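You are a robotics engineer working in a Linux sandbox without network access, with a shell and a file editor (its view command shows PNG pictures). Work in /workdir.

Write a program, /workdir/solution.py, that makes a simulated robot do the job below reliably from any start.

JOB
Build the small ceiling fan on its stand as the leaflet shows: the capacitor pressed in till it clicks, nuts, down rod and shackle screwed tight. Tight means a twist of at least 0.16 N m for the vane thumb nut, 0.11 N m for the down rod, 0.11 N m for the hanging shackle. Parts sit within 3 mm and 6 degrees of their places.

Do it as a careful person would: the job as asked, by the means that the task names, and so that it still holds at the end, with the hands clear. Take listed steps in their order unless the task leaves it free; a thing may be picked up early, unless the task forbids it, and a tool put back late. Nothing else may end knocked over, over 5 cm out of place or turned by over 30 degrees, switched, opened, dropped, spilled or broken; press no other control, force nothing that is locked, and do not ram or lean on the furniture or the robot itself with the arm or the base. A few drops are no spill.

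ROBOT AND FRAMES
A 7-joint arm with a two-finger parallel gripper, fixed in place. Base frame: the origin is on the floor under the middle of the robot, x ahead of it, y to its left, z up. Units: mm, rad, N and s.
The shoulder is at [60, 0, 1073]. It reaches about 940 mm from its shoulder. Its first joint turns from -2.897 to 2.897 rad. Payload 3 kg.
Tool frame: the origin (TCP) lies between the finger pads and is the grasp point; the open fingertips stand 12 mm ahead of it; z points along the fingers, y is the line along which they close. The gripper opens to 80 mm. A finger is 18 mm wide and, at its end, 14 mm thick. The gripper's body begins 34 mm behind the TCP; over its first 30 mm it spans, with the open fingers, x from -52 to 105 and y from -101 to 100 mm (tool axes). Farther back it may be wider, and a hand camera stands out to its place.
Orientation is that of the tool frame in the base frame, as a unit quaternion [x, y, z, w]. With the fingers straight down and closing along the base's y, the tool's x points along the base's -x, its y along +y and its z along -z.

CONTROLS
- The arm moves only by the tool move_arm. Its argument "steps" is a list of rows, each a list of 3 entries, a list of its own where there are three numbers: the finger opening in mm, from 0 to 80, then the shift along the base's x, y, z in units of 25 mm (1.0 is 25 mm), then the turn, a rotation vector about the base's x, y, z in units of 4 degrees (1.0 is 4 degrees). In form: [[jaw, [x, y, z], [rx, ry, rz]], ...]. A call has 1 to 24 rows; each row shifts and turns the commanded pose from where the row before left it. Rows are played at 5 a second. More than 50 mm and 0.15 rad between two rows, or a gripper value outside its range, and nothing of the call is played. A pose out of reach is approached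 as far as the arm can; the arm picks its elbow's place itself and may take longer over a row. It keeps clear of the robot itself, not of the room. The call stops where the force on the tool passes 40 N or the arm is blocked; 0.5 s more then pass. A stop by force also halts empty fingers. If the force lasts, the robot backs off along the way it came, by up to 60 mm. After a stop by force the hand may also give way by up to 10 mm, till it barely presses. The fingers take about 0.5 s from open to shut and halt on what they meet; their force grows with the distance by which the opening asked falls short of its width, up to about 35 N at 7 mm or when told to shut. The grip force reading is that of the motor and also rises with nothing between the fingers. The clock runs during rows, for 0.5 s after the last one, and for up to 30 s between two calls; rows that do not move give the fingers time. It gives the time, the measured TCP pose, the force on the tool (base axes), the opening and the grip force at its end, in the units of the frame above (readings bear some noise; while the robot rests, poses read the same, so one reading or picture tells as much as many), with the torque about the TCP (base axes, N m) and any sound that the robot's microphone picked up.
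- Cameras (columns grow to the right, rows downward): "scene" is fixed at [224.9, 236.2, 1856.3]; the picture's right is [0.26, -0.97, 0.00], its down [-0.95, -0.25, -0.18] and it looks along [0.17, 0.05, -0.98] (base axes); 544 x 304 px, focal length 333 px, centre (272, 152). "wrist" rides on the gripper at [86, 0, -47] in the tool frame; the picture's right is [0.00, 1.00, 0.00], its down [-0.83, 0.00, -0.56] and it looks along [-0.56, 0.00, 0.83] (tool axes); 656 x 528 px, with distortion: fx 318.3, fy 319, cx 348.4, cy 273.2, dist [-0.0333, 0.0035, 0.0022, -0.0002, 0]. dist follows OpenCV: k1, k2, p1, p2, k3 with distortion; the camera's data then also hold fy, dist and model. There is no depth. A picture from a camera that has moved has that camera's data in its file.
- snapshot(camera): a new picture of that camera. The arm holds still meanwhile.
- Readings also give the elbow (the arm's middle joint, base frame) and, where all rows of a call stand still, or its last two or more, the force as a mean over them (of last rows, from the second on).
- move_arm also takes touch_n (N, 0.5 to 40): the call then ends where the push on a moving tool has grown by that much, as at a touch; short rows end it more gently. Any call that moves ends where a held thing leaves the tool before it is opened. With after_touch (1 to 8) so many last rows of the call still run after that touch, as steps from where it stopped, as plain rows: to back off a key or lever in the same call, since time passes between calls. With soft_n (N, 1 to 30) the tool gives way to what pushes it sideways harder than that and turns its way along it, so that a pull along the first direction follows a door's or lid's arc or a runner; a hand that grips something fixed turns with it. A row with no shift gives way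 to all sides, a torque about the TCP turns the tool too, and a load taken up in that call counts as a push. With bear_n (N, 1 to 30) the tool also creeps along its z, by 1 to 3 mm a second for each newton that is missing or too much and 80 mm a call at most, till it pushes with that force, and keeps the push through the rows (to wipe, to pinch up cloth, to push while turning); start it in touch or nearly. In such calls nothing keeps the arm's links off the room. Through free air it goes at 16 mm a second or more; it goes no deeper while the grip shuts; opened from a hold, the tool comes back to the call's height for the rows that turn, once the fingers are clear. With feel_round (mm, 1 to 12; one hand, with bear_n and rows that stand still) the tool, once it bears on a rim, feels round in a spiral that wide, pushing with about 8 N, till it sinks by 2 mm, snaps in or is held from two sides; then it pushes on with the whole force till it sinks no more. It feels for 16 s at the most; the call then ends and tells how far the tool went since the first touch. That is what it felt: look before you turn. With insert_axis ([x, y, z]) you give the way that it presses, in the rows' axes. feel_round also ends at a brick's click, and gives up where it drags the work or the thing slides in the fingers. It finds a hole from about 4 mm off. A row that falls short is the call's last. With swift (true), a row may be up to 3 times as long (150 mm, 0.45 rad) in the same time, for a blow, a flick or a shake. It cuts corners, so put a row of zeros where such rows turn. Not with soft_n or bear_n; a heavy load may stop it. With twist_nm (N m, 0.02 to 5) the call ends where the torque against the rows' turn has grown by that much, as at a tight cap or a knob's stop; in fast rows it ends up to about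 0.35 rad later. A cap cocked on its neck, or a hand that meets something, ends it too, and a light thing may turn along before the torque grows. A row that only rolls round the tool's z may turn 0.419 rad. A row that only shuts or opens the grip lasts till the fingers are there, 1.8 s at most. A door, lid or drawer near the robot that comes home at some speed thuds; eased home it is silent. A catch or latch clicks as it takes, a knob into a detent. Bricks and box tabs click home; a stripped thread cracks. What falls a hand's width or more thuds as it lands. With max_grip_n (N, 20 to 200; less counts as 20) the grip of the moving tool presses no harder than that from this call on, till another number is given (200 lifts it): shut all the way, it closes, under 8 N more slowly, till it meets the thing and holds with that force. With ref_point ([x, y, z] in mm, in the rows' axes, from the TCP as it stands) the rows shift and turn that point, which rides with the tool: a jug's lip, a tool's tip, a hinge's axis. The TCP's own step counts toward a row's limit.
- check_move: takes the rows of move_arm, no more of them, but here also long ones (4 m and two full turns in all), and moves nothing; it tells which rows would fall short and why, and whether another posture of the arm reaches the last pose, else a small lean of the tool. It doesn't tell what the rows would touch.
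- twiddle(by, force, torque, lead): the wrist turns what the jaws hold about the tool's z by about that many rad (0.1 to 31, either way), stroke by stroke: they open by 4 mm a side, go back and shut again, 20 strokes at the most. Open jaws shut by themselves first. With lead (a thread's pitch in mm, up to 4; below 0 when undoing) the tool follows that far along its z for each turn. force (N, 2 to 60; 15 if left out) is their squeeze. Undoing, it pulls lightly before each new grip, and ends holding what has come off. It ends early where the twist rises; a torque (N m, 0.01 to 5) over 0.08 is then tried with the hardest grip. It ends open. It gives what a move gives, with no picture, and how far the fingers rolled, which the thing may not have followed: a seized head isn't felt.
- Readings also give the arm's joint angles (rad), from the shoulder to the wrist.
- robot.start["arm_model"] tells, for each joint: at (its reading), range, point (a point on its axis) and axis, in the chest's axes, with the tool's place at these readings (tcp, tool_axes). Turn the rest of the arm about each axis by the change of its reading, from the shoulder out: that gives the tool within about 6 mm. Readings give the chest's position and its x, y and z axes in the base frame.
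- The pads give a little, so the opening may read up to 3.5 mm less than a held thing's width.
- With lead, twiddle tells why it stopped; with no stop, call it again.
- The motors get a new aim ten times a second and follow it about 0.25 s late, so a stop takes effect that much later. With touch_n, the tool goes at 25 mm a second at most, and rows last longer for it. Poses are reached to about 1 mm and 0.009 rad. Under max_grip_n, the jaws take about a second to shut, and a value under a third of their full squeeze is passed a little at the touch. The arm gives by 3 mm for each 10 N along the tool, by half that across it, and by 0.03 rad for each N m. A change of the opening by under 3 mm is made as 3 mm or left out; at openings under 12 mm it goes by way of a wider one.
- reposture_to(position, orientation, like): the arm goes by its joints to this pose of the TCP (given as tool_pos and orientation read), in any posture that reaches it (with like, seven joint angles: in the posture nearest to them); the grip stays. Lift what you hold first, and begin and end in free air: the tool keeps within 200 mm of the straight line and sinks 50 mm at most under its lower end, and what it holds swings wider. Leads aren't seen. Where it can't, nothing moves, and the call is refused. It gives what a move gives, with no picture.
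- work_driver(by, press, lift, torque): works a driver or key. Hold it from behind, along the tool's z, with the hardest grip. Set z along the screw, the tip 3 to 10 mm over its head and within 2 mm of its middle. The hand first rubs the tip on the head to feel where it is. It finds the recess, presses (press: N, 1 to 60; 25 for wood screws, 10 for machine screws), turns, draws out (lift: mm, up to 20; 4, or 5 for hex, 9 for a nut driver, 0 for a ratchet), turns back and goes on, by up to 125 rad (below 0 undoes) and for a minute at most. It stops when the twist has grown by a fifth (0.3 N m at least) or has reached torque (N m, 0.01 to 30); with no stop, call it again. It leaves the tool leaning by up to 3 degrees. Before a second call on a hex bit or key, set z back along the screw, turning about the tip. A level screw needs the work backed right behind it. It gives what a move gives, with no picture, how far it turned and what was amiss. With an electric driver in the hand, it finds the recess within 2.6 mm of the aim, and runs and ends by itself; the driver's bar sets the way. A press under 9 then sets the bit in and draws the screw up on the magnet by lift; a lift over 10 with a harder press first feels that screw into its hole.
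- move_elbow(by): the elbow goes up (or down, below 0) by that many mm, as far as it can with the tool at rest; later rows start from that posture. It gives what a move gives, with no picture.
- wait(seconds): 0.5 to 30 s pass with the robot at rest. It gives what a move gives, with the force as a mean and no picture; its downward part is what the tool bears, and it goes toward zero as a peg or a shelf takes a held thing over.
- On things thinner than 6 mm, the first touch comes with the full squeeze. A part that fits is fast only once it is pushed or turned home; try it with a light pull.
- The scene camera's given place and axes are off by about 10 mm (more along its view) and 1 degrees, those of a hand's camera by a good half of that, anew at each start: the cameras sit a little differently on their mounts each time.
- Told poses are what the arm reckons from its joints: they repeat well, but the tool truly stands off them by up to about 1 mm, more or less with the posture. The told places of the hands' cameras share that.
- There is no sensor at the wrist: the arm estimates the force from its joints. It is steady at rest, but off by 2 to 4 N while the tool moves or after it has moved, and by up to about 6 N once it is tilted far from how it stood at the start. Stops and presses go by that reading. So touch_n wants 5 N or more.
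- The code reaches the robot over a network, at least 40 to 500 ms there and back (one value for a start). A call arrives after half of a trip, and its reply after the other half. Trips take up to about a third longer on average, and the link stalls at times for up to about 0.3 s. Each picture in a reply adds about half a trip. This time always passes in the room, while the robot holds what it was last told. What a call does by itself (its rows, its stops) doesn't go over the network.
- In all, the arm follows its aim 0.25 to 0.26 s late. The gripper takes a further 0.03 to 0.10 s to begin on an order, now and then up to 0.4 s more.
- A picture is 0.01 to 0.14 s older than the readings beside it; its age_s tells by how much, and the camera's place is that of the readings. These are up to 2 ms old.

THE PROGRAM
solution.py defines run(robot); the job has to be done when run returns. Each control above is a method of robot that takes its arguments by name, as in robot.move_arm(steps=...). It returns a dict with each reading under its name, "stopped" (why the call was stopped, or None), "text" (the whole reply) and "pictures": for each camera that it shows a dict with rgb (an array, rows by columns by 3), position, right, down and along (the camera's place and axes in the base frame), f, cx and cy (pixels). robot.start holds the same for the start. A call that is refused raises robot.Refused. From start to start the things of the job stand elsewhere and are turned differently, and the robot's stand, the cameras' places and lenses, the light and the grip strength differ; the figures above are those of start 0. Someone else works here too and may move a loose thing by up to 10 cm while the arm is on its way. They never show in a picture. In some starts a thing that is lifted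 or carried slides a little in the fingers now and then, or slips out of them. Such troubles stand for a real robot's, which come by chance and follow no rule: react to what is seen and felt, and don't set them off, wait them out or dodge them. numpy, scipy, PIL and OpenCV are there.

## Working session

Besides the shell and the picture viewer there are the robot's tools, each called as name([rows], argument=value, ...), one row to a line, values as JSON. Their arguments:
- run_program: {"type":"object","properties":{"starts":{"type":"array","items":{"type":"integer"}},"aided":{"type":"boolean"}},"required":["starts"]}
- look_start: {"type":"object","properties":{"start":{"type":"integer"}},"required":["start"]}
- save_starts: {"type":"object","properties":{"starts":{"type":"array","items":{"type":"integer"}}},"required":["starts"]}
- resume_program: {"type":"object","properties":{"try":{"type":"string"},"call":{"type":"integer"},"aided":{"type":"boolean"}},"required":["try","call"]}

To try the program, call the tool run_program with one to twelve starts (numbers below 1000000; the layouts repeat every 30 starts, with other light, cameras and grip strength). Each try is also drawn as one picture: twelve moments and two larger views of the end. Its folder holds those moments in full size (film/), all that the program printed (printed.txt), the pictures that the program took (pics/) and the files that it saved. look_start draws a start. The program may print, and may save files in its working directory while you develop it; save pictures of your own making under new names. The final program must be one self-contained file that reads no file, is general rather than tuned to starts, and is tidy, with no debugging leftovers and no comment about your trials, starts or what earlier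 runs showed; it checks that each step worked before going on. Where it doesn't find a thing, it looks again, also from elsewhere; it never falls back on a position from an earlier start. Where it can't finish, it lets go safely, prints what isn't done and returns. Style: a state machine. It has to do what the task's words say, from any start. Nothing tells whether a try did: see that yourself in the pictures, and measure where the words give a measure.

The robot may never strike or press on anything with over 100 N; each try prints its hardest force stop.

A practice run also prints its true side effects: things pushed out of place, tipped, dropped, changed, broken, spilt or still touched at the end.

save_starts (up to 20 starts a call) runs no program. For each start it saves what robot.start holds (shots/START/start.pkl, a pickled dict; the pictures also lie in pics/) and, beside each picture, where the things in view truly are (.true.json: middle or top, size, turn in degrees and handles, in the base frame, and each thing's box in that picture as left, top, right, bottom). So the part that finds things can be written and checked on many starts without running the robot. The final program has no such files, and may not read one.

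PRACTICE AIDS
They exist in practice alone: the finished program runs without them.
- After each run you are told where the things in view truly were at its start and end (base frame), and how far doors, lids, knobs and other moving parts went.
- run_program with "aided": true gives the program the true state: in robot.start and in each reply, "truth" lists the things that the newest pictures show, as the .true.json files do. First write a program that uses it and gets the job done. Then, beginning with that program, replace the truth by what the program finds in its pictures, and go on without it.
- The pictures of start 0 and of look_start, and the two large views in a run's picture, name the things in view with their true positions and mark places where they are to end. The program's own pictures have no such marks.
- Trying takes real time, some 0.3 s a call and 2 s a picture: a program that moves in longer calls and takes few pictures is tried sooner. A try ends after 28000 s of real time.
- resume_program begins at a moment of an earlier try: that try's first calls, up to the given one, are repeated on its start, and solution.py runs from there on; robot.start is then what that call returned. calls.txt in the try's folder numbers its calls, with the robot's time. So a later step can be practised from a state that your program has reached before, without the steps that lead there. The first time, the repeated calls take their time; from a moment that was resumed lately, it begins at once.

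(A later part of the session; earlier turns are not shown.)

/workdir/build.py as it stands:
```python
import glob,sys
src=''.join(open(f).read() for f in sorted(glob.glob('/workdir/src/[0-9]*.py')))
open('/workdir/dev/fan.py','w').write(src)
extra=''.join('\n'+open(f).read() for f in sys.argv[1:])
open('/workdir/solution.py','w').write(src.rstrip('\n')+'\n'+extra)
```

View /workdir/view/a.png

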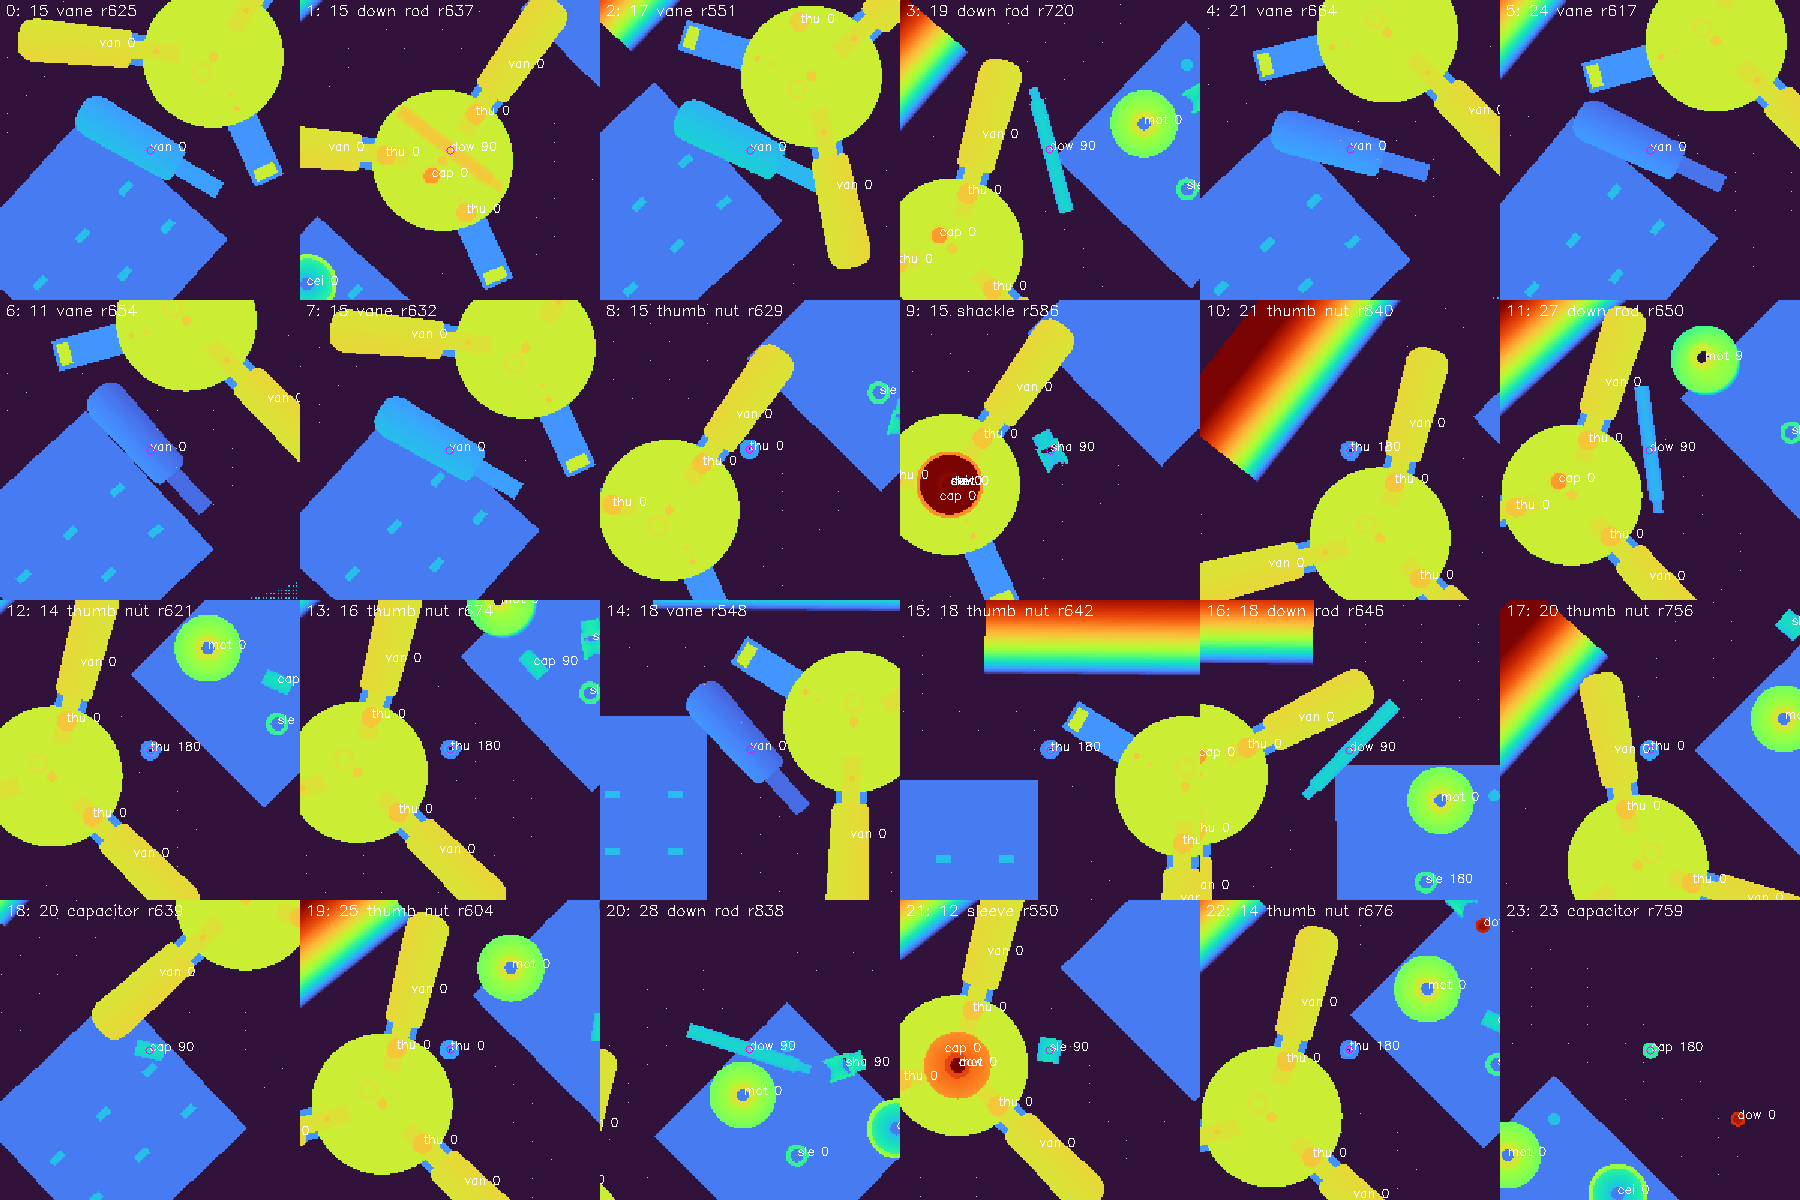

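```bash
cd /workdir; cat dev/wrap.py; ls dev/resume.txt dev/hook.py; python build.py dev/wrap.py; wc solution.py
```

```text
import pickle,sys,traceback,time,os,glob
class _P(pickle.Pickler):
    def persistent_id(s,o):
        if o is s.robot: return 'robot'
        if isinstance(o,Picture): return 'none'
        if isinstance(o,Hold): return [('hold',k.name,i) for k in LEAFLET_ORDER for i,h in enumerate(k.holds) if h is o][0]
        if isinstance(o,Kind): return ('kind',o.name)
        if isinstance(o,type) and globals().get(o.__name__) is o and o.__module__==Job.__module__: return ('g',o.__name__)
class _U(pickle.Unpickler):
    def persistent_load(s,p):
        K={k.name:k for k in LEAFLET_ORDER}
        if p=='robot': return s.robot
        if p=='none': return None
        return K[p[1]].holds[p[2]] if p[0]=='hold' else K[p[1]] if p[0]=='kind' else globals()[p[1]]
class _R:
    def __init__(s,r): s.r=r; s.start=r.start; s.Refused=r.Refused; s.n=0; s.t=0; s.truth={}; s.pics=0; s.state=''; s.last=r.start
    def __getattr__(s,name):
        f=getattr(s.r,name)
        def g(**k):
            o=f(**k); s.n+=1; s.t=o.get('time',s.t); s.last=o
            if name=='snapshot':
                if o.get('truth') is not None: s.truth=o['truth']
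                if k['camera']=='wrist':
                    d=dict(o['pictures']['wrist']); rgb=d.pop('rgb'); cv2.imwrite('p/%04d.png'%s.n,rgb[:,:,::-1])
                    a=s.job.arm; pickle.dump(dict(data=d,tool=pose(-a.camera_offset)@a.told_tool(o['pictures']['wrist']),mount=a.mount,width=a.width,state=s.state,truth=o.get('truth')),open('p/%04d.pkl'%s.n,'wb'))
            else:
                ex=[l for l in o['text'].split('\n') if not l.startswith(('chest','elbow','joint','time','tool_pos','orient','force','mean force','torque','width','gripper_force','stops so')) and l.strip()]
                opt={a:b for a,b in k.items() if a!='steps'}
                if name=='move_elbow': print('    .%d elbow'%s.n)
                elif ex or opt: print('    .%d %s'%(s.n,name[:4]),opt or '','p',np.round(o['tool_pos'],1),'F',np.round(o['force'],1),'T%.2f'%o['torque'][2],'w',o['width'],'j3 %.2f j7 %.2f'%(o['joint angles'][2],o['joint angles'][6]),' | '.join(l.split('; the commanded')[0].replace('the force on the tool changed by as much as was asked','touch').replace('the twist at the wrist rose to the torque asked for','TIGHT') for l in ex)[:200])
            return o
        return g
def _spy(name,show):
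    f=globals()[name]
    def g(*a,**k):
        r=f(*a,**k); show(r,*a,**k); return r
    globals()[name]=g
def _deg(T): return np.degrees(turn_vector(T[:3,:3])).round(1)
def run(robot):
    sys.stdout=open("log.txt","w",buffering=1); np.set_printoptions(precision=2,suppress=True,linewidth=220)
    os.makedirs('p',exist_ok=True); os.makedirs('s',exist_ok=True)
    R=_R(robot); state=State.FIND_FAN
    if robot.start['time']>1:
        f=open('/workdir/dev/resume.txt').read().strip(); u=_U(open(f,'rb')); u.robot=R; job,name,R.n=u.load(); state=State[name.upper()]
        job.arm.read(robot.start); print('RESUMED',f,name)
    else:
        job=Job(R); pickle.dump({k:v for k,v in robot.start.items() if k!='pictures'},open('start.pkl','wb'))
    R.job=job
    _spy('seen_grip',lambda r,k,g,p: print('    grip: part moved in hand',(inverse(r[0])@g)[:3,3],_deg(inverse(r[0])@g),'score %.2f'%r[1]))
    def ref(r,shape,frame,pics,st=None,*a,**k):
        if (st is ABOUT_THERE or st is NEARLY_THERE or shape is ROD and R.state=='fit' and a) and R.state in('take','fit','check'): print('    seen',R.state,place(r[0],shape.middle)-place(frame,shape.middle),_deg(r[0]@inverse(frame)),'score %.2f'%r[1])
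    _spy('refine',ref)
    of=Lookout.on_fan
    def on_fan(s,part):
        f=of(s,part)
        if f is not None: e=inverse(s.scene.seat(part.kind,part.seat))@f; print('    on fan',e[:3,3],'tilt %.1f'%np.degrees(tilt(e)))
        return f
    Lookout.on_fan=on_fan
    def wrap_state(name):
        f=getattr(Job,name)
        def g(s):
            if R.state and name=='set_aside' and R.state=='leave': return f(s)
            R.state=name; m=s.move
            p=_P(open('s/%04d_%s.pkl'%(R.n,name),'wb')); p.robot=R; p.dump((s,name,R.n)); del p
            d=''
            if m is not None and name in('inspect','take','fit','set_aside','tighten','check'):
                d='%s %s t%.0f'%(m.part.kind.name,m.part.middle.round(),np.degrees(tilt(m.part.frame)))
                if name=='take': d+=' H%d lean %.0f/%.0f cost %.1f seat %s let %.0f'%(m.part.kind.holds.index(m.hold),*[np.degrees(length(yaw_and_lean(T)[1])) for T in (m.tool,m.goal@m.grip)],m.cost,m.seat,m.part.lettering)
            if name!='choose': print('%d t=%.0f cpu=%.0f %s %s'%(R.n,R.t,time.process_time(),name.upper(),d))
            return f(s)
        setattr(Job,name,g)
    for st in State:
        if st is not State.END: wrap_state(st.name.lower())
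    sb=Job.set_back
    Job.set_back=lambda s,w: sb(s,'!! '+w)
    if os.path.exists('/workdir/dev/hook.py'): exec(open('/workdir/dev/hook.py').read(),globals()|locals())
    try: job.run(state)
    except Exception: traceback.print_exc(file=sys.stdout)
    import resource
    msg='END setbacks %d calls %d cpu %.0f MB %.0f done %d'%(job.setbacks,R.n,time.process_time(),resource.getrusage(0).ru_maxrss/1e3,sum(p.done for p in job.scene.parts))
    print(msg); print(msg,file=sys.__stdout__)
dev/resume.txt
  2178  12471 110441 solution.pyls: cannot access 'dev/hook.py': No such file or directory
```

run_program(starts=[51,53,54,30,31,32])

```text
start 51: the program ran to its end; ended at 2226 s after 741 calls; force stops 0; side effects: none; picture: runs/022_start51/film.png
truly, at the start (base frame, mm): fan motor middle [589.0, 490.0, 785.0], turned -45.0 degrees; fan vane middle [230.0, 714.0, 766.0], turned 43.0 degrees; fan vane middle [289.0, 652.0, 766.0], turned 43.0 degrees; fan vane middle [347.0, 590.0, 766.0], turned 43.0 degrees; motor canopy middle [814.0, 276.0, 782.0], turned -41.0 degrees; rod sleeve middle [576.0, 227.0, 759.0], turned -68.0 degrees; ceiling canopy middle [755.0, 71.0, 772.0], turned 135.0 degrees; vane thumb nut middle [600.0, 157.0, 749.0], turned 50.0 degrees; vane thumb nut middle [853.0, 146.0, 755.0], turned 12.0 degrees; vane thumb nut middle [798.0, 377.0, 747.0], turned -34.0 degrees; capacitor middle [700.0, 226.0, 758.0], turned 130.0 degrees; down rod middle [866.0, 201.0, 832.0], turned -45.0 degrees; hanging shackle middle [747.0, 175.0, 761.0], turned -118.0 degrees
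truly, at the end (base frame, mm): fan motor middle [584.0, 488.0, 785.0], turned -45.0 degrees; fan vane middle [571.0, 662.0, 818.0], turned 105.0 degrees; fan vane middle [501.0, 406.0, 818.0], turned -135.0 degrees; fan vane middle [757.0, 473.0, 818.0], turned -15.0 degrees; motor canopy middle [609.0, 514.0, 846.0], turned 87.0 degrees; rod sleeve middle [609.0, 513.0, 895.0], turned -142.0 degrees; ceiling canopy middle [609.0, 513.0, 934.0], turned -171.0 degrees; vane thumb nut middle [683.0, 493.0, 825.0], turned 119.0 degrees; vane thumb nut middle [556.0, 460.0, 825.0], turned 28.0 degrees; vane thumb nut middle [590.0, 587.0, 825.0], turned -21.0 degrees; down rod middle [610.0, 513.0, 897.0], turned -19.0 degrees; hanging shackle middle [610.0, 513.0, 992.0], turned 180.0 degrees
END setbacks 18 calls 741 cpu 131 MB 321 done 12

start 53: the program ran to its end; ended at 2757 s after 929 calls; force stops 0; side effects: none; picture: runs/022_start53/film.png
truly, at the start (base frame, mm): fan motor middle [449.0, 484.0, 785.0], turned 138.0 degrees; fan vane middle [76.0, 696.0, 766.0], turned 47.0 degrees; fan vane middle [138.0, 638.0, 766.0], turned 47.0 degrees; fan vane middle [200.0, 579.0, 766.0], turned 47.0 degrees; motor canopy middle [676.0, 263.0, 782.0], turned -36.0 degrees; rod sleeve middle [496.0, 187.0, 763.0], turned 41.0 degrees; ceiling canopy middle [625.0, 116.0, 772.0], turned 43.0 degrees; vane thumb nut middle [450.0, 221.0, 755.0], turned 162.0 degrees; vane thumb nut middle [525.0, 255.0, 755.0], turned 50.0 degrees; vane thumb nut middle [664.0, 370.0, 747.0], turned -168.0 degrees; capacitor middle [682.0, 153.0, 758.0], turned -120.0 degrees; down rod middle [724.0, 201.0, 832.0], turned -45.0 degrees; hanging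 shackle middle [588.0, 198.0, 761.0], turned -180.0 degrees; parts board middle [604.0, 201.0, 750.0], turned -45.0 degrees
truly, at the end (base frame, mm): fan motor middle [448.0, 483.0, 785.0], turned 138.0 degrees; fan vane middle [275.0, 489.0, 818.0], turned 168.0 degrees; fan vane middle [527.0, 571.0, 818.0], turned 48.0 degrees; fan vane middle [471.0, 311.0, 818.0], turned -72.0 degrees; motor canopy middle [676.0, 263.0, 782.0], turned -36.0 degrees; rod sleeve middle [496.0, 187.0, 763.0], turned 41.0 degrees; ceiling canopy middle [625.0, 116.0, 772.0], turned 43.0 degrees; vane thumb nut middle [475.0, 513.0, 825.0], turned 57.0 degrees; vane thumb nut middle [447.0, 384.0, 825.0], turned 146.0 degrees; vane thumb nut middle [350.0, 473.0, 825.0], turned -168.0 degrees; capacitor middle [407.0, 438.0, 830.0], turned -114.0 degrees; down rod middle [699.0, -92.0, 824.0], turned -84.0 degrees; hanging shackle middle [588.0, 198.0, 761.0], turned -180.0 degrees
truly, parts that move: cream welcome box right front ear turns from 90 (shut) to 0 (open) degrees: -0 at the start, -0 to -0 on the way, -0 at the end; cream welcome box right inner wall turns from 90 (shut) to 0 (open) degrees: 0 at the start, 0 to 0 on the way, 0 at the end; cream welcome box right wall top turns from 90 (shut) to 0 (open) degrees: 0 at the start, 0 to 0 on the way, 0 at the end
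END setbacks 26 calls 929 cpu 390 MB 360 done 7

start 54: the program ran to its end; ended at 1810 s after 548 calls; force stops 0; side effects: none; picture: runs/022_start54/film.png
truly, at the start (base frame, mm): fan motor middle [552.0, 378.0, 785.0], turned -44.0 degrees; fan vane middle [235.0, 636.0, 766.0], turned 50.0 degrees; fan vane middle [300.0, 581.0, 766.0], turned 50.0 degrees; fan vane middle [365.0, 527.0, 766.0], turned 50.0 degrees; motor canopy middle [752.0, 154.0, 782.0], turned -45.0 degrees; rod sleeve middle [626.0, 84.0, 763.0], turned -110.0 degrees; ceiling canopy middle [749.0, -39.0, 772.0], turned 55.0 degrees; vane thumb nut middle [532.0, 106.0, 749.0], turned -172.0 degrees; vane thumb nut middle [718.0, 240.0, 755.0], turned -150.0 degrees; capacitor middle [586.0, 48.0, 758.0], turned 93.0 degrees; down rod middle [830.0, 95.0, 832.0], turned -45.0 degrees; hanging shackle middle [697.0, 48.0, 761.0], turned -85.0 degrees; parts board middle [298.0, 579.0, 750.0], turned -40.0 degrees
truly, at the end (base frame, mm): fan motor middle [552.0, 377.0, 785.0], turned -44.0 degrees; fan vane middle [535.0, 551.0, 818.0], turned 106.0 degrees; fan vane middle [472.0, 293.0, 818.0], turned -134.0 degrees; fan vane middle [725.0, 367.0, 818.0], turned -14.0 degrees; motor canopy middle [752.0, 154.0, 782.0], turned -45.0 degrees; rod sleeve middle [626.0, 84.0, 763.0], turned -110.0 degrees; ceiling canopy middle [749.0, -39.0, 772.0], turned 55.0 degrees; vane thumb nut middle [524.0, 349.0, 825.0], turned -93.0 degrees; vane thumb nut middle [895.0, 96.0, 749.0], turned 107.0 degrees; vane thumb nut middle [651.0, 386.0, 825.0], turned 175.0 degrees; capacitor middle [586.0, 48.0, 758.0], turned 93.0 degrees; down rod middle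 [803.0, -197.0, 824.0], turned -59.0 degrees; hanging shackle middle [697.0, 48.0, 761.0], turned -85.0 degrees
truly, parts that move: cream welcome box right inner wall turns from 90 (shut) to 0 (open) degrees: 0 at the start, 0 to 0 on the way, 0 at the end; cream welcome box right wall top turns from 90 (shut) to 0 (open) degrees: 0 at the start, 0 to 0 on the way, 0 at the end; cream welcome box right outer wall turns from 90 (shut) to 0 (open) degrees: 0 at the start, 0 to 0 on the way, 0 at the end; cream welcome box right lid wing turns from 90 (shut) to 0 (open) degrees: 0 at the start, 0 to 0 on the way, 0 at the end; cream welcome box right back ear turns from 90 (shut) to 0 (open) degrees: 0 at the start, 0 to 0 on the way, 0 at the end; cream welcome box back wall turns from 90 (shut) to 0 (open) degrees: -0 at the start, -0 to -0 on the way, -0 at the end
END setbacks 26 calls 548 cpu 290 MB 322 done 5

start 30: the program ran to its end; ended at 2329 s after 677 calls; force stops 0; side effects: none; picture: runs/022_start30/film.png
truly, at the start (base frame, mm): fan motor middle [448.0, 420.0, 785.0], turned -45.0 degrees; fan vane middle [110.0, 645.0, 766.0], turned 45.0 degrees; fan vane middle [170.0, 585.0, 766.0], turned 45.0 degrees; fan vane middle [230.0, 524.0, 766.0], turned 45.0 degrees; motor canopy middle [688.0, 211.0, 782.0], turned -137.0 degrees; rod sleeve middle [453.0, 109.0, 763.0], turned -56.0 degrees; ceiling canopy middle [583.0, -10.0, 772.0], turned 119.0 degrees; vane thumb nut middle [622.0, 105.0, 755.0], turned 60.0 degrees; vane thumb nut middle [508.0, 176.0, 755.0], turned -45.0 degrees; vane thumb nut middle [631.0, 289.0, 751.0], turned -168.0 degrees; capacitor middle [486.0, 80.0, 758.0], turned 50.0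 degrees; down rod middle [724.0, 130.0, 832.0], turned -45.0 degrees; hanging shackle middle [756.0, 95.0, 759.0], turned -23.0 degrees; parts board middle [168.0, 582.0, 750.0], turned -45.0 degrees; leaflet middle [610.0, 675.0, 873.0], turned -52.0 degrees
truly, at the end (base frame, mm): fan motor middle [447.0, 419.0, 785.0], turned -45.0 degrees; fan vane middle [433.0, 593.0, 818.0], turned 106.0 degrees; fan vane middle [365.0, 337.0, 818.0], turned -134.0 degrees; fan vane middle [620.0, 406.0, 818.0], turned -15.0 degrees; motor canopy middle [472.0, 446.0, 846.0], turned 148.0 degrees; rod sleeve middle [473.0, 445.0, 895.0], turned -4.0 degrees; ceiling canopy middle [473.0, 445.0, 934.0], turned -160.0 degrees; vane thumb nut middle [419.0, 391.0, 825.0], turned 43.0 degrees; vane thumb nut middle [546.0, 426.0, 825.0], turned -37.0 degrees; vane thumb nut middle [453.0, 519.0, 825.0], turned -46.0 degrees; down rod middle [473.0, 445.0, 897.0], turned -4.0 degrees; hanging shackle middle [473.0, 445.0, 992.0], turned -165.0 degrees
END setbacks 5 calls 677 cpu 124 MB 326 done 12

start 31: the program ran to its end; ended at 2042 s after 616 calls; force stops 0; side effects: none; picture: runs/022_start31/film.png
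truly, at the start (base frame, mm): fan motor middle [442.0, 416.0, 785.0], turned -43.0 degrees; fan vane middle [81.0, 629.0, 766.0], turned 49.0 degrees; fan vane middle [145.0, 573.0, 766.0], turned 49.0 degrees; fan vane middle [209.0, 517.0, 766.0], turned 49.0 degrees; motor canopy middle [668.0, 239.0, 782.0], turned -7.0 degrees; rod sleeve middle [576.0, 120.0, 763.0], turned -96.0 degrees; ceiling canopy middle [547.0, 21.0, 772.0], turned -44.0 degrees; vane thumb nut middle [497.0, 127.0, 755.0], turned 36.0 degrees; vane thumb nut middle [530.0, 161.0, 755.0], turned 37.0 degrees; vane thumb nut middle [571.0, 202.0, 755.0], turned -179.0 degrees; capacitor middle [412.0, 163.0, 750.0], turned 148.0 degrees; down rod middle [724.0, 130.0, 832.0], turned -45.0 degrees; hanging shackle middle [660.0, 103.0, 761.0], turned -29.0 degrees; parts board middle [604.0, 130.0, 750.0], turned -45.0 degrees
truly, at the end (base frame, mm): fan motor middle [442.0, 415.0, 785.0], turned -43.0 degrees; fan vane middle [423.0, 588.0, 818.0], turned 106.0 degrees; fan vane middle [361.0, 330.0, 818.0], turned -133.0 degrees; fan vane middle [616.0, 406.0, 818.0], turned -14.0 degrees; motor canopy middle [466.0, 442.0, 846.0], turned -102.0 degrees; rod sleeve middle [467.0, 441.0, 895.0], turned -37.0 degrees; ceiling canopy middle [467.0, 442.0, 934.0], turned 35.0 degrees; vane thumb nut middle [445.0, 515.0, 825.0], turned 46.0 degrees; vane thumb nut middle [415.0, 387.0, 825.0], turned 69.0 degrees; vane thumb nut middle [541.0, 424.0, 825.0], turned -135.0 degrees; down rod middle [467.0, 442.0, 897.0], turned -12.0 degrees; hanging shackle middle [467.0, 442.0, 992.0], turned -163.0 degrees
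truly, parts that move: cream welcome box right inner wall turns from 90 (shut) to 0 (open) degrees: 0 at the start, 0 to 0 on the way, 0 at the end
END setbacks 3 calls 616 cpu 106 MB 340 done 12

start 32: the program ran to its end; ended at 1821 s after 566 calls; force stops 0; side effects: none; picture: runs/022_start32/film.png
truly, at the start (base frame, mm): fan motor middle [568.0, 391.0, 785.0], turned 35.0 degrees; fan vane middle [212.0, 628.0, 766.0], turned 47.0 degrees; fan vane middle [274.0, 569.0, 766.0], turned 47.0 degrees; fan vane middle [335.0, 511.0, 766.0], turned 47.0 degrees; motor canopy middle [763.0, 148.0, 782.0], turned -156.0 degrees; rod sleeve middle [612.0, 67.0, 759.0], turned 58.0 degrees; ceiling canopy middle [709.0, 11.0, 772.0], turned -140.0 degrees; vane thumb nut middle [812.0, 236.0, 755.0], turned 148.0 degrees; vane thumb nut middle [673.0, 180.0, 755.0], turned -135.0 degrees; vane thumb nut middle [750.0, 262.0, 755.0], turned -7.0 degrees; capacitor middle [801.0, -2.0, 756.0], turned -47.0 degrees; down rod middle [866.0, 130.0, 832.0], turned -45.0 degrees; hanging shackle middle [823.0, 81.0, 773.0], turned -45.0 degrees; parts board middle [745.0, 130.0, 750.0], turned -45.0 degrees
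truly, at the end (base frame, mm): fan motor middle [567.0, 391.0, 785.0], turned 35.0 degrees; fan vane middle [394.0, 405.0, 818.0], turned -174.0 degrees; fan vane middle [609.0, 560.0, 818.0], turned 66.0 degrees; fan vane middle [635.0, 296.0, 818.0], turned -55.0 degrees; motor canopy middle [546.0, 421.0, 846.0], turned -58.0 degrees; rod sleeve middle [546.0, 420.0, 895.0], turned 108.0 degrees; ceiling canopy middle [546.0, 421.0, 934.0], turned -115.0 degrees; vane thumb nut middle [578.0, 490.0, 825.0], turned 3.0 degrees; vane thumb nut middle [470.0, 413.0, 825.0], turned 35.0 degrees; vane thumb nut middle [590.0, 359.0, 825.0], turned 23.0 degrees; down rod middle [546.0, 420.0, 897.0], turned 13.0 degrees; hanging shackle middle [546.0, 420.0, 992.0], turned -9.0 degrees
END setbacks 1 calls 566 cpu 104 MB 336 done 12
```

```bash
cd /workdir; cat dev/sum.sh; for s in 51 30 31 32; do echo == $s; grep -n '!!' runs/022_start$s/log.txt | cut -c1-160; done
```

```text
#!/bin/bash
# summary of runs with prefix $1
for d in /workdir/runs/$1_*; do echo "== $(basename $d) $(tail -1 $d/log.txt | cut -c1-100)"; grep -h "^!!\|^not done\|Error\|crack\|thud" $d/log.txt | cut -c1-130 | uniq -c | head -${2:-14}; done
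== 51
81:!! take: a pose is out of reach
85:!! regain: a pose is out of reach
90:!! regain: a pose is out of reach
95:!! regain: a pose is out of reach
102:!! take: a pose is out of reach
106:!! regain: a pose is out of reach
111:!! regain: a pose is out of reach
116:!! regain: a pose is out of reach
121:!! regain: a pose is out of reach
128:!! take: a pose is out of reach
132:!! regain: a pose is out of reach
137:!! regain: a pose is out of reach
142:!! regain: a pose is out of reach
147:!! regain: a pose is out of reach
176:!! the capacitor is not where it was
206:!! take: a pose is out of reach
211:!! regain: a pose is out of reach
216:!! regain: a pose is out of reach
== 30
105:!! the capacitor has slid in the fingers
136:!! fit: the fan is not where it was
148:!! fit: the fan is not where it was
159:!! the motor canopy has slid in the fingers
163:!! fit: the fan is not where it was
== 31
126:!! fit: the fan is not where it was
138:!! fit: the fan is not where it was
150:!! fit: the fan is not where it was
== 32
59:!! fit: the part has slipped out of the fingers
```

```bash
cd /workdir; cat src/90_job.py src/50_arm.py
```

```text
# ------------------------------------------------------------------- the part in the hand

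def seen_grip(kind, grip, picture):
    """The grip as a picture shows it, allowing for a slide between the pads, and the score."""
    tool, shape = picture.tool, kind.shape

    def fit(frame, along_view, twist):
        middle = place(frame, shape.middle)
        view, closing = unit(tool[:3, 3] - picture.eye), tool[:3, 1]
        axes = np.c_[np.cross(closing, view), closing, view]
        return refine(shape, frame, [picture], spring((1, 1, along_view), (0.002, twist, 0.002), axes, tool[:3, 3] - middle))

    frame, score = fit(tool @ inverse(grip), 0.03, 0.003)
    if score < 0.5 or length((frame @ grip - tool)[:3, 3]) > 2.2:
        slides = grid(np.arange(-12, 13, 1.5), [0.0], np.arange(-6, 19, 1.5))
        frames = tool @ pose(slides, about(Y, np.arange(-30, 31, 3) * DEG)[:, None]) @ inverse(grip)
        rough = match(shape, frames[:, 0, :3, :3], place(frames, shape.middle[None])[..., 0, :], [picture], 1.0)
        fits = [fit(start, 0.5, 0.03) for start in [frame, *frames.reshape(-1, 4, 4)[np.argsort(-rough.ravel())[:5]]]]
        frame, score = max(fits, key=lambda found: found[1])
    return inverse(frame) @ tool, score


# ---------------------------------------------------------------------- the state machine

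State = enum.Enum("State", "FIND_FAN SURVEY DRAW_NEAR CHOOSE SEEK INSPECT TAKE SET_ASIDE FIT PRESS TIGHTEN CHECK "
                           "RECOVER REGAIN REVIEW LEAVE END")


class Job:
    """Each state is the method of the same name, which does one step and gives the next state."""

    MOST_SETBACKS, MOST_STEPS = 25, 400
    HOVER = 10.0

    def __init__(self, robot):
        self.arm, self.scene = Arm(robot), Scene()
        self.kinematics, self.lookout = self.arm.kinematics, Lookout(self.arm, self.scene)
        self.move, self.setbacks, self.searches = None, 0, 0
        self.surveyed, self.unsure = False, False

    def run(self, state=State.FIND_FAN):
        for step in itertools.count():
            if state is State.END:
                return
            if state is not State.LEAVE and (self.setbacks > self.MOST_SETBACKS or step > self.MOST_STEPS):
                state = State.LEAVE
            try:
                state = getattr(self, state.name.lower())()
            except (Trouble, self.arm.robot.Refused) as trouble:
                self.set_back(f"{state.name.lower()}: {trouble}")
                state = State.END if state is State.LEAVE else State.RECOVER

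    def set_back(self, what):
        print(what)
        self.setbacks += 1

    def find_fan(self):
        self.lookout.find_motor()
        self.lookout.measure_motor()
        self.lookout.find_boards()
        return State.SURVEY

    def survey(self):
        self.lookout.survey_boards()
        self.surveyed = True
        return State.DRAW_NEAR

    def draw_near(self):
        """Draw the stand a little nearer by the motor's middle stud, if its threads are out of easy reach."""
        arm, scene = self.arm, self.scene
        shift = nearer_place(self.kinematics, scene)
        if shift.any():
            heights = scene.heights()
            tool = upright_pose(self.kinematics, scene.motor[:3, 3] + 16 * Z, heights, 22)[0]
            arm.opening = 22.0
            arm.travel(raised(tool, 20), heights)
            if arm.follow([tool], 3.0, touch_n=8):
                arm.grip(0)
                arm.follow([pose(shift) @ arm.tool], 3.0)
                scene.move_motor(pose((arm.position - tool[:3, 3]) * (1, 1, 0)) @ scene.motor)
                arm.grip(22)
            arm.follow([raised(arm.tool, 30)])
            self.lookout.follow_motor()
        return State.CHOOSE

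    def choose(self):
        """Pick the next move, by the leaflet's order."""
        scene = self.scene
        kind = next((kind for kind in LEAFLET_ORDER if scene.free_seats(kind)), None)
        if kind is None:
            return State.REVIEW
        if scene.missing() and (scene.lost_at or not self.searches):
            return State.SEEK
        self.move = next_move(self.kinematics, scene, kind)
        if self.move is not None:
            return State.TAKE if self.move.part.inspected else State.INSPECT
        self.set_back(f"no {kind.name} can be taken")
        self.setbacks += 4
        for part in scene.of_kind(kind):
            if part.seat is None:
                self.lookout.inspect(part)
        return State.SEEK if kind in scene.missing() else State.CHOOSE

    def seek(self):
        """Look for the missing parts: where they were last, then farther and farther afield."""
        scene, motor = self.scene, self.scene.motor[:3, 3]
        self.searches += 1
        afield = place(pose(motor, about(Z, self.searches)), np.vstack([300 * heading(circle(6)), 560 * heading(circle(10))]))
        places = [*scene.lost_at[::-1], motor, *(board[:3, 3] for board in scene.boards), *self.lookout.within_reach(afield)]
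        for centre in places:
            self.lookout.survey(np.r_[centre[:2], TABLE], LEAFLET_ORDER)
            if not scene.missing():
                break
        else:
            scene.mirages = []
        scene.lost_at = []
        return State.CHOOSE

    def inspect(self):
        self.lookout.inspect(self.move.part)
        return State.CHOOSE

    def take(self):
        arm, scene, move = self.arm, self.scene, self.move
        part, hold = move.part, move.hold
        part.frame, part.inspected = move.tool @ inverse(move.grip), False
        arm.opening = hold.opening
        arm.travel(raised(backed(hold, move.tool, 15), 25), scene.heights())
        frame, score = scene.glimpse(part, arm.picture())
        tool = pose(place(frame, move.grip[:3, 3]), frame[:3, :3] @ move.grip[:3, :3])
        if score < 0.7 * part.kind.least_score or length((tool - move.tool)[:3, 3]) > 4:
            self.set_back(f"the {part.kind.name} is not where it was")
            scene.failed.append(move.tool)
            return State.CHOOSE
        part.frame = frame
        if arm.follow([backed(hold, tool, 15), tool], 3.0, touch_n=8):
            arm.settle(tool)
        short = (inverse(tool) @ arm.tool)[:3, 3]
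        if length(short) < 3.5:
            arm.grip(0)
            if -4.5 < arm.width - hold.width < 2.5 and arm.width > hold.width / 3:
                move.grip = move.grip @ pose(short * (1, 0, 1))
                arm.load, arm.least_width = place(inverse(move.grip), part.kind.shape.surface(4.0)), arm.width / 3
                arm.follow([raised(arm.tool, 20)], 8.0)
                return State.SET_ASIDE if move.seat is None else State.FIT
        self.set_back(f"the fingers did not get hold of the {part.kind.name}")
        scene.failed.append(move.tool)
        self.let_go()
        return State.CHOOSE

    def let_go(self):
        """Open the fingers and draw them off the part."""
        arm, move = self.arm, self.move
        if arm.load is not None:
            move.part.frame = arm.tool @ inverse(move.grip)
        arm.grip(move.hold.opening)
        off = backed(move.hold, arm.tool, 15)
        arm.follow([off, raised(off, 15)], 8.0)

    def look_at_load(self):
        """Measure the part in the hand. Gives the picture, and whether the part has slid."""
        arm, move = self.arm, self.move
        picture = arm.picture()
        grip, score = seen_grip(move.part.kind, move.grip, picture)
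        change = inverse(move.grip) @ grip
        if score < 0.3:
            return picture, False
        move.grip, arm.load = grip, place(inverse(grip), move.part.kind.shape.surface(4.0))
        return picture, length(change[:3, 3]) > 2.5 or length(turn_vector(change[:3, :3])) > 4 * DEG

    def replan(self, asides):
        """Choose anew where the held part goes. If nothing else will do, it goes back to where it lay."""
        move = self.move
        planner = Planner(self.kinematics, self.scene, move.part, self.scene.free_seats(move.part.kind)[0]
                          if move.seat is None else move.seat)
        moves = (planner.complete(move.hold, move.grip[None], np.zeros(1), move.tool[None], aside) for aside in asides)
        back = dataclasses.replace(move, goal=move.tool @ inverse(move.grip), seat=None)
        self.move = next(filter(None, moves), back)
        return State.SET_ASIDE if self.move.seat is None else State.FIT

    def set_aside(self):
        arm, move = self.arm, self.move
        arm.travel(raised(move.goal @ move.grip, self.HOVER + 5), self.scene.heights(move.part))
        arm.sink(self.HOVER + 10, 5)
        self.let_go()
        return State.REGAIN if self.unsure else State.CHOOSE

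    def fit(self):
        """Hold the part over its seat, line the two up by a picture of both, and put it on."""
        arm, scene, move = self.arm, self.scene, self.move
        part, kind = move.part, move.part.kind
        seat = scene.seat(kind, move.seat)
        over = raised(move.goal, seat[2, 3] + kind.entry + self.HOVER - move.goal[2, 3])
        for _ in range(3):
            sides = over @ move.grip @ pose([kind.peek * Y, -kind.peek * Y])
            arm.travel(sides[length(sides[:, :3, 3] - self.kinematics.shoulder).argmin()], scene.heights(part))
            picture, slid = self.look_at_load()
            if slid:
                self.set_back(f"the {kind.name} has slid in the fingers")
                return self.replan((False, True))
            aim = self.carrier_shift(picture) @ over @ move.grip
            arm.follow([aim] if kind.peek else [], 10.0)
            arm.settle(raised(aim, 4 - self.HOVER))
            if self.put_on(seat):
                break
            self.set_back(f"the {kind.name} did not go on")
            arm.follow([over @ move.grip], 5.0)
        else:
            self.unsure = True
            return self.replan((True,))
        if kind.snaps and not part.fast:
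            self.set_back("the capacitor went in without a click: it is upside down")
            arm.follow([over @ move.grip], 5.0)
            move.grip, part.lettering = spun(kind.shape, pose(), X, np.pi) @ move.grip, 100.0
            return self.replan((True,))
        self.let_go()
        part.seat = move.seat
        return State.TIGHTEN if kind.thread else State.CHECK

    def carrier_shift(self, picture):
        """How far to the side the motor or the rod shows from where it is reckoned to be."""
        scene, part = self.scene, self.move.part
        shape, frame, stiffness = part.kind.carrier, scene.motor, NEARLY_THERE
        if shape is ROD:
            frame = scene.seat(RODS, 0)
            stiffness = spring((1, 1, 0.03), (1e-5,) * 3, stood(unit(picture.eye - place(frame, 160 * Z))))
        screens = [body for body in scene.bodies(part) if body[0] is not shape]
        seen, score = refine(shape, frame, [picture], stiffness,
                             [*screens, (part.kind.shape, self.arm.tool @ inverse(self.move.grip))])
        if score < 0.35:
            raise Trouble("the fan is not where it was")
        return pose((0, 0, (frame - seen)[2, 3])) @ seen @ inverse(frame)

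    def height_over(self, seat):
        return (self.arm.tool @ inverse(self.move.grip) - seat)[2, 3]

    def put_on(self, seat):
        """Lower the held part onto its seat, and feel round where it sticks. Tells whether it went on."""
        arm, move, kind = self.arm, self.move, self.move.part.kind
        if kind.snaps:
            arm.sink(self.height_over(seat) + 9, 24, 1.0)
            move.part.fast = arm.heard("snap")
            if not move.part.fast and self.height_over(seat) > 2:
                arm.feel_round(28)
                move.part.fast = arm.heard("snap")
            return move.part.fast or self.height_over(seat) < 2
        lowest = (move.goal - seat)[2, 3] if kind.slides else kind.rest - 4
        gone_on = kind.entry - 12 if kind.slides else min(kind.rest + 4, (kind.entry + kind.rest) / 2)
        arm.sink(self.height_over(seat) - lowest, 10 if kind.slides else 6, 3.0 if kind.slides else 1.5)
        if self.height_over(seat) > gone_on:
            arm.feel_round(8)
            if lowest < self.height_over(seat) < kind.entry - 2:
                arm.sink(self.height_over(seat) - lowest, 8)
        return self.height_over(seat) < gone_on

    def press(self):
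        """Push the capacitor home with the shut fingers."""
        arm, part, heights = self.arm, self.move.part, self.scene.heights()
        top = place(part.frame, 36 * Z)
        arm.opening = 0.0
        arm.travel(upright_pose(self.kinematics, top + 20 * Z, heights, 0)[0], heights)
        arm.sink(22, 25, 1.0)
        part.fast = part.fast or arm.heard("snap")
        arm.follow([raised(arm.tool, 20)])
        self.setbacks += 1
        return State.CHECK

    def tighten(self):
        """Screw the part down from straight above until it is tight.

        The twist asked has a margin, which is lessened if the fingers slip before they reach it.
        """
        arm, scene, part = self.arm, self.scene, self.move.part
        kind, thread = part.kind, part.kind.thread
        torque = thread.tight + max(0.12 - 0.025 * part.tightenings, 0.05)
        part.tightenings += 1
        yaws = circle(24) if kind.round else bearing(part.frame[:3, 0]) + circle(kind.symmetry)
        arm.opening = kind.holds[0].opening
        tool = upright_pose(self.kinematics, part.frame[:3, 3] + thread.height * Z, scene.heights(part), arm.opening, yaws)[0]
        arm.travel(raised(tool, 25), scene.heights())
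        if arm.follow([tool], 3.0, touch_n=8):
            arm.settle(tool)
            lowest = scene.seat(kind, part.seat)[2, 3] + thread.height - 3
            for _ in range(4):
                if not part.fast and arm.position[2] > lowest:
                    part.fast = arm.twiddle(thread, torque)
        arm.follow([raised(arm.tool, 25)], 8.0)
        return State.CHECK

    def check(self):
        """See that the part sits in its place; if it does not, go back to the step that it needs."""
        scene, part = self.scene, self.move.part
        kind, frame = part.kind, self.lookout.on_fan(part)
        if frame is None:
            self.set_back(f"the {kind.name} does not show on its seat")
            scene.forget(part)
            return State.REGAIN
        seat = scene.seat(kind, part.seat)
        offset = (inverse(seat) @ frame)[:3, 3]
        on_axis, down = length(offset[:2]) < 2.5, offset[2] < 2
        if on_axis and down and (part.fast or not (kind.thread or kind.snaps)):
            part.frame, part.done, self.searches = pose(seat[:3, 3], levelled(frame)[:3, :3]), True, 1
            return State.CHOOSE
        self.set_back(f"the {kind.name} is not home")
        part.frame, part.fast = frame, False
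        if on_axis and kind.thread and offset[2] < kind.rest + 2.5:
            return State.TIGHTEN
        if on_axis and kind.snaps and not down and offset[2] < kind.entry + 1:
            return State.PRESS
        part.seat = None
        return State.CHOOSE

    def recover(self):
        """After a trouble: get the hand clear, and put down what it holds."""
        arm, scene, move = self.arm, self.scene, self.move
        self.unsure = True
        if move is not None and arm.opening == 0:
            scene.failed.append(move.tool)
        if arm.load is None and arm.opening == 0:
            arm.grip(min(arm.width + 9, 80))
            if move is not None and move.part in scene.loose():
                move.part.frame = arm.tool @ inverse(move.grip)
                if move.seat is not None and length((move.part.frame - move.goal)[:2, 3]) < 10:
                    move.part.seat = move.seat
                else:
                    scene.forget(move.part)
        arm.follow([raised(arm.tool, 40)], 10.0)
        arm.unwind(TABLE + 450)
        if arm.load is not None:
            return self.replan((True,))
        return State.REGAIN if self.surveyed else State.FIND_FAN

    def regain(self):
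        """After a trouble: see again where the fan and the loose parts are."""
        scene = self.scene
        self.lookout.follow_motor()
        self.unsure = False
        if self.move is not None and self.move.part in scene.parts and self.move.part.seat is not None:
            return State.CHECK
        if not scene.lost_at:
            self.lookout.survey(scene.boards[1][:3, 3], LEAFLET_ORDER)
        return State.CHOOSE

    def review(self):
        """See the finished fan from three sides: all that can be seen has to be in its place still."""
        scene = self.scene
        pictures = self.lookout.look(scene.motor[:3, 3] + 60 * Z, 330, [(110, 40), (180, 40), (-110, 40)], scene.heights())
        for part in scene.parts:
            scores = [scene.glimpse(part, picture)[1] for picture in scene.in_view(part, pictures)]
            part.done &= max(scores, default=1.0) > 0.6 * part.kind.least_score
        return State.LEAVE

    def leave(self):
        """Put down what is held, take the hand clear, and tell what is not done."""
        arm, scene = self.arm, self.scene
        for kind in LEAFLET_ORDER:
            if wanting := len(kind.seats) - sum(part.done for part in scene.of_kind(kind)):
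                print(f"not done: {wanting} x {kind.name}")
        if arm.load is not None:
            self.replan((True,))
            self.set_aside()
        if scene.motor is not None:
            facing = bearing(scene.motor[:3, 3] - self.kinematics.shoulder)
            arm.travel(pose(self.kinematics.shoulder + 400 * heading(facing) + 50 * Z, pointing_down(facing)),
                       scene.heights(wary=True))
        return State.END


def run(robot):
    Job(robot).run()
# ----------------------------------------------------------------------------- the arm

def pointing_down(yaw, lean=np.zeros(3)):
    """Tool axes with the camera on the side opposite to `yaw`, then leant by a rotation vector."""
    return turn(lean) @ about(Z, yaw) @ np.diag([-1.0, 1.0, -1.0])


def yaw_and_lean(tool):
    lean = swing(-Z, tool[..., :3, 2])
    return bearing(-(turn(-lean) @ tool[..., :3, :3])[..., 0]), lean


class Kinematics:
    """Foretells the arm's posture for many tool poses at once."""

    def __init__(self, start):
        model, chest = start["arm_model"], np.array(start["chest position"])
        self.rest, self.range = np.array(model["at"]), np.array(model["range"])
        self.points, self.axes = np.array(model["point"]) + chest, unit(model["axis"])
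        self.tool = pose(model["tcp"] + chest, turn(turn_vector(np.array(model["tool_axes"]).T)))
        self.shoulder = self.points[1]
        self.reach = length(np.diff(self.points[[1, 3, 5]], axis=0)).sum()

    def forward(self, joints):
        """The joints' points and axes and the tool's pose."""
        frame, points, axes = pose(np.zeros((len(joints), 3))), [], []
        for point, axis, change in zip(self.points, self.axes, (joints - self.rest).T):
            points.append(frame[:, :3, :3] @ point + frame[:, :3, 3])
            axes.append(frame[:, :3, :3] @ axis)
            rotation = about(axis, change)
            frame = frame @ pose(point - rotation @ point, rotation)
        return np.stack(points, 1), np.stack(axes, 1), frame @ self.tool

    def step(self, joints, goals):
        points, axes, tool = self.forward(joints)
        error = np.c_[(goals - tool)[:, :3, 3] / 300,
                      turn_vector(goals[:, :3, :3] @ np.swapaxes(tool[:, :3, :3], 1, 2))]
        effect = np.concatenate([np.cross(axes, tool[:, None, :3, 3] - points) / 300, axes], 2)
        effect[:, 2] = 0
        gram = np.swapaxes(effect, 1, 2) @ effect + 1e-3 * np.eye(6)
        change = (effect @ np.linalg.solve(gram, error[..., None]))[..., 0]
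        change /= np.maximum(1, np.abs(change).max(1, keepdims=True) / 0.5)
        return np.clip(joints + change, *self.range.T), length(error)

    def roll(self, tool):
        """The tool's yaw against the arm's own bearing, on the turn that the last joint can make."""
        middle = -self.range[6].mean()
        return wrap(yaw_and_lean(tool)[0] - bearing(tool[..., :3, 3] - self.shoulder), middle)

    def postures(self, tools):
        """Joint angles for each tool pose, and whether they reach it."""
        yaw, lean = yaw_and_lean(tools)
        joints = np.tile([0, 0.5, 0, 1.6, 0, 1.04, 0], (len(tools), 1))
        joints[:, 0], joints[:, 6] = bearing(tools[:, :3, 3] - self.shoulder), -self.roll(tools)
        for share in np.linspace(-0.1, 2, 16).clip(0, 1):
            joints, error = self.step(joints, pose(tools[:, :3, 3], pointing_down(yaw, share * lean)))
        return joints, error < 0.004

    def at_ease(self, joints, wrist, angle, distance):
        """Whether the postures keep that far from the joints' stops, a straight wrist and a stretched arm."""
        room = np.minimum(joints - self.range[:, 0], self.range[:, 1] - joints).min(1)
        room = np.minimum(room, joints[:, 5] - 0.1)
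        return (room > angle) & (length(wrist - self.shoulder) < self.reach - distance)

    def links(self, joints):
        """The middles of the balls that wrap the wrist and the forearm, and the wrist's own middle."""
        points, axes, tool = self.forward(joints)
        elbow, wrist, across = points[:, 3], points[:, 5], axes[:, 5]
        flange = tool[:, :3, 3] - 210 * tool[:, :3, 2]
        forearm = [wrist + (elbow - wrist) * share + across * side for share in (0, 0.25, 0.5) for side in (-60, 60)]
        return np.stack([flange, wrist, *forearm], 1), wrist


class Trouble(Exception):
    """A step did not work."""


class Slipped(Trouble):
    """The held part has left the fingers."""


class Arm:
    """The robot's controls in terms of poses. `load` are the points of a held part in the tool's frame."""

    STILL = [[0, 0, 0], [0, 0, 0]]

    def __init__(self, robot):
        self.robot, self.kinematics = robot, Kinematics(robot.start)
        self.opening, self.mount = 80.0, CAMERA_MOUNT
        self.load, self.least_width = None, 0.0
        self.read(robot.start)
        self.camera_offset = self.told_tool(robot.start["pictures"]["wrist"])[:3, 3] - self.position

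    @staticmethod
    def told_tool(picture):
        return told_camera(picture) @ inverse(CAMERA_MOUNT)

    def read(self, reply):
        self.position = np.array(reply["tool_pos"], float)
        self.tool = pose(self.position, Rotation.from_quat(reply["orientation"]).as_matrix())
        self.joints, self.elbow, self.width = np.array(reply["joint angles"]), reply["elbow"], reply["width"]
        self.stopped, self.text = reply["stopped"], reply["text"]
        if self.load is not None and self.width < self.least_width:
            self.load = None
            raise Slipped("the part has slipped out of the fingers")

    def heard(self, sound):
        return any("heard" in line and sound in line for line in self.text.splitlines())

    def rows(self, start, poses):
        rows = []
        for goal in poses:
            shift, rotation = (goal - start)[:3, 3], turn_vector(goal[:3, :3] @ start[:3, :3].T)
            rows.append([float(self.opening), (shift / 25).tolist(), (rotation / (4 * DEG)).tolist()])
            start = goal
        return rows

    def play(self, rows, **options):
        self.read(self.robot.move_arm(steps=rows, **options))

    def follow(self, poses, stride=45.0, **options):
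        """Go through the poses by straight lines. Tells whether the arm went on to the end."""
        path = [self.tool]
        for goal in poses:
            start = path[-1]
            shift, rotation = (goal - start)[:3, 3], turn_vector(goal[:3, :3] @ start[:3, :3].T)
            count = int(max(length(shift) / stride, length(rotation) / 0.135)) + 1
            shares = np.arange(1, count + 1)[:, None] / count
            path.extend(pose(start[:3, 3] + shares * shift, turn(shares * rotation) @ start[:3, :3]))
        for first in range(1, len(path), 24):
            self.play(self.rows(self.tool if first == 1 else path[first - 1], path[first:first + 24]), **options)
            if self.stopped:
                return False
        return True

    def settle(self, goal):
        """Go to a pose nearby, and take up what is left of the way."""
        for _ in range(4):
            if not self.follow([goal], 20.0):
                raise Trouble(self.stopped)
            error = inverse(self.tool) @ goal
            if length(error[:3, 3]) < 0.3 and length(turn_vector(error[:3, :3])) < 0.003:
                return

    def travel(self, goal, heights):
        """Go to a pose over all that is in the way. The elbow is kept up."""
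        self.raise_elbow()
        way, stride = route(self, goal, heights), 45.0 if self.load is None else 30.0
        arrived = self.follow(way, stride)
        if not arrived or length(self.position - goal[:3, 3]) > 8:
            raise Trouble(self.stopped or "a pose is out of reach")
        self.raise_elbow()

    def raise_elbow(self):
        highest = self.kinematics.forward(self.kinematics.postures(self.tool[None])[0])[0][0, 3, 2]
        if self.elbow[2] < highest - 25:
            self.read(self.robot.move_elbow(by=300))

    def unwind(self, height):
        """If a joint is near its stop, take an easy posture high over the table."""
        kinematics = self.kinematics
        if not kinematics.at_ease(self.joints[None], kinematics.shoulder, 0.1, 0)[0]:
            facing = bearing(self.position - kinematics.shoulder)
            self.follow([raised(self.tool, max(height - self.position[2], 0))])
            tool = pose(kinematics.shoulder * (1, 1, 0) + 480 * heading(facing) + height * Z, pointing_down(facing))
            self.read(self.robot.reposture_to(
                position=tool[:3, 3].tolist(), orientation=Rotation.from_matrix(tool[:3, :3]).as_quat().tolist(),
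                like=kinematics.postures(tool[None])[0][0].tolist()))

    def sink(self, depth, touch, stride=1.5):
        """Go straight down until the tool is touched with that force. Tells whether it was."""
        return not self.follow([raised(self.tool, -depth)], stride, touch_n=touch)

    def feel_round(self, force):
        """Feel round for the hole, pushing straight down."""
        self.play([[float(self.opening), *self.STILL]] * 3, bear_n=force, feel_round=4, insert_axis=[0, 0, -1])

    def grip(self, opening):
        self.opening, self.load = opening, None
        self.play([[float(opening), *self.STILL]] * 2)

    def twiddle(self, thread, torque):
        """Screw on what is between the fingers by some turns. Tells whether it has come tight.

        It ends open and in an easy posture; a wrist near its stop goes back by half a turn.
        """
        opening = self.opening
        self.read(self.robot.twiddle(by=31, lead=thread.pitch, force=thread.squeeze, torque=torque))
        tight, self.opening = "rose to the torque" in self.text, self.width
        if self.width < opening - 3:
            self.grip(opening + 3)
        low, high = self.kinematics.range[6]
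        if not low + 0.4 < self.joints[6] < high - 0.4:
            back = np.sign((low + high) / 2 - self.joints[6]) * np.array([0.5, 1]) * np.pi
            self.follow(self.tool @ pose(axes=about(Z, back)))
        self.raise_elbow()
        return tight

    def picture(self):
        data = self.robot.snapshot(camera="wrist")["pictures"]["wrist"]
        tool = pose(-self.camera_offset) @ self.told_tool(data)
        return Picture(data, tool @ self.mount, tool, self.width)
```

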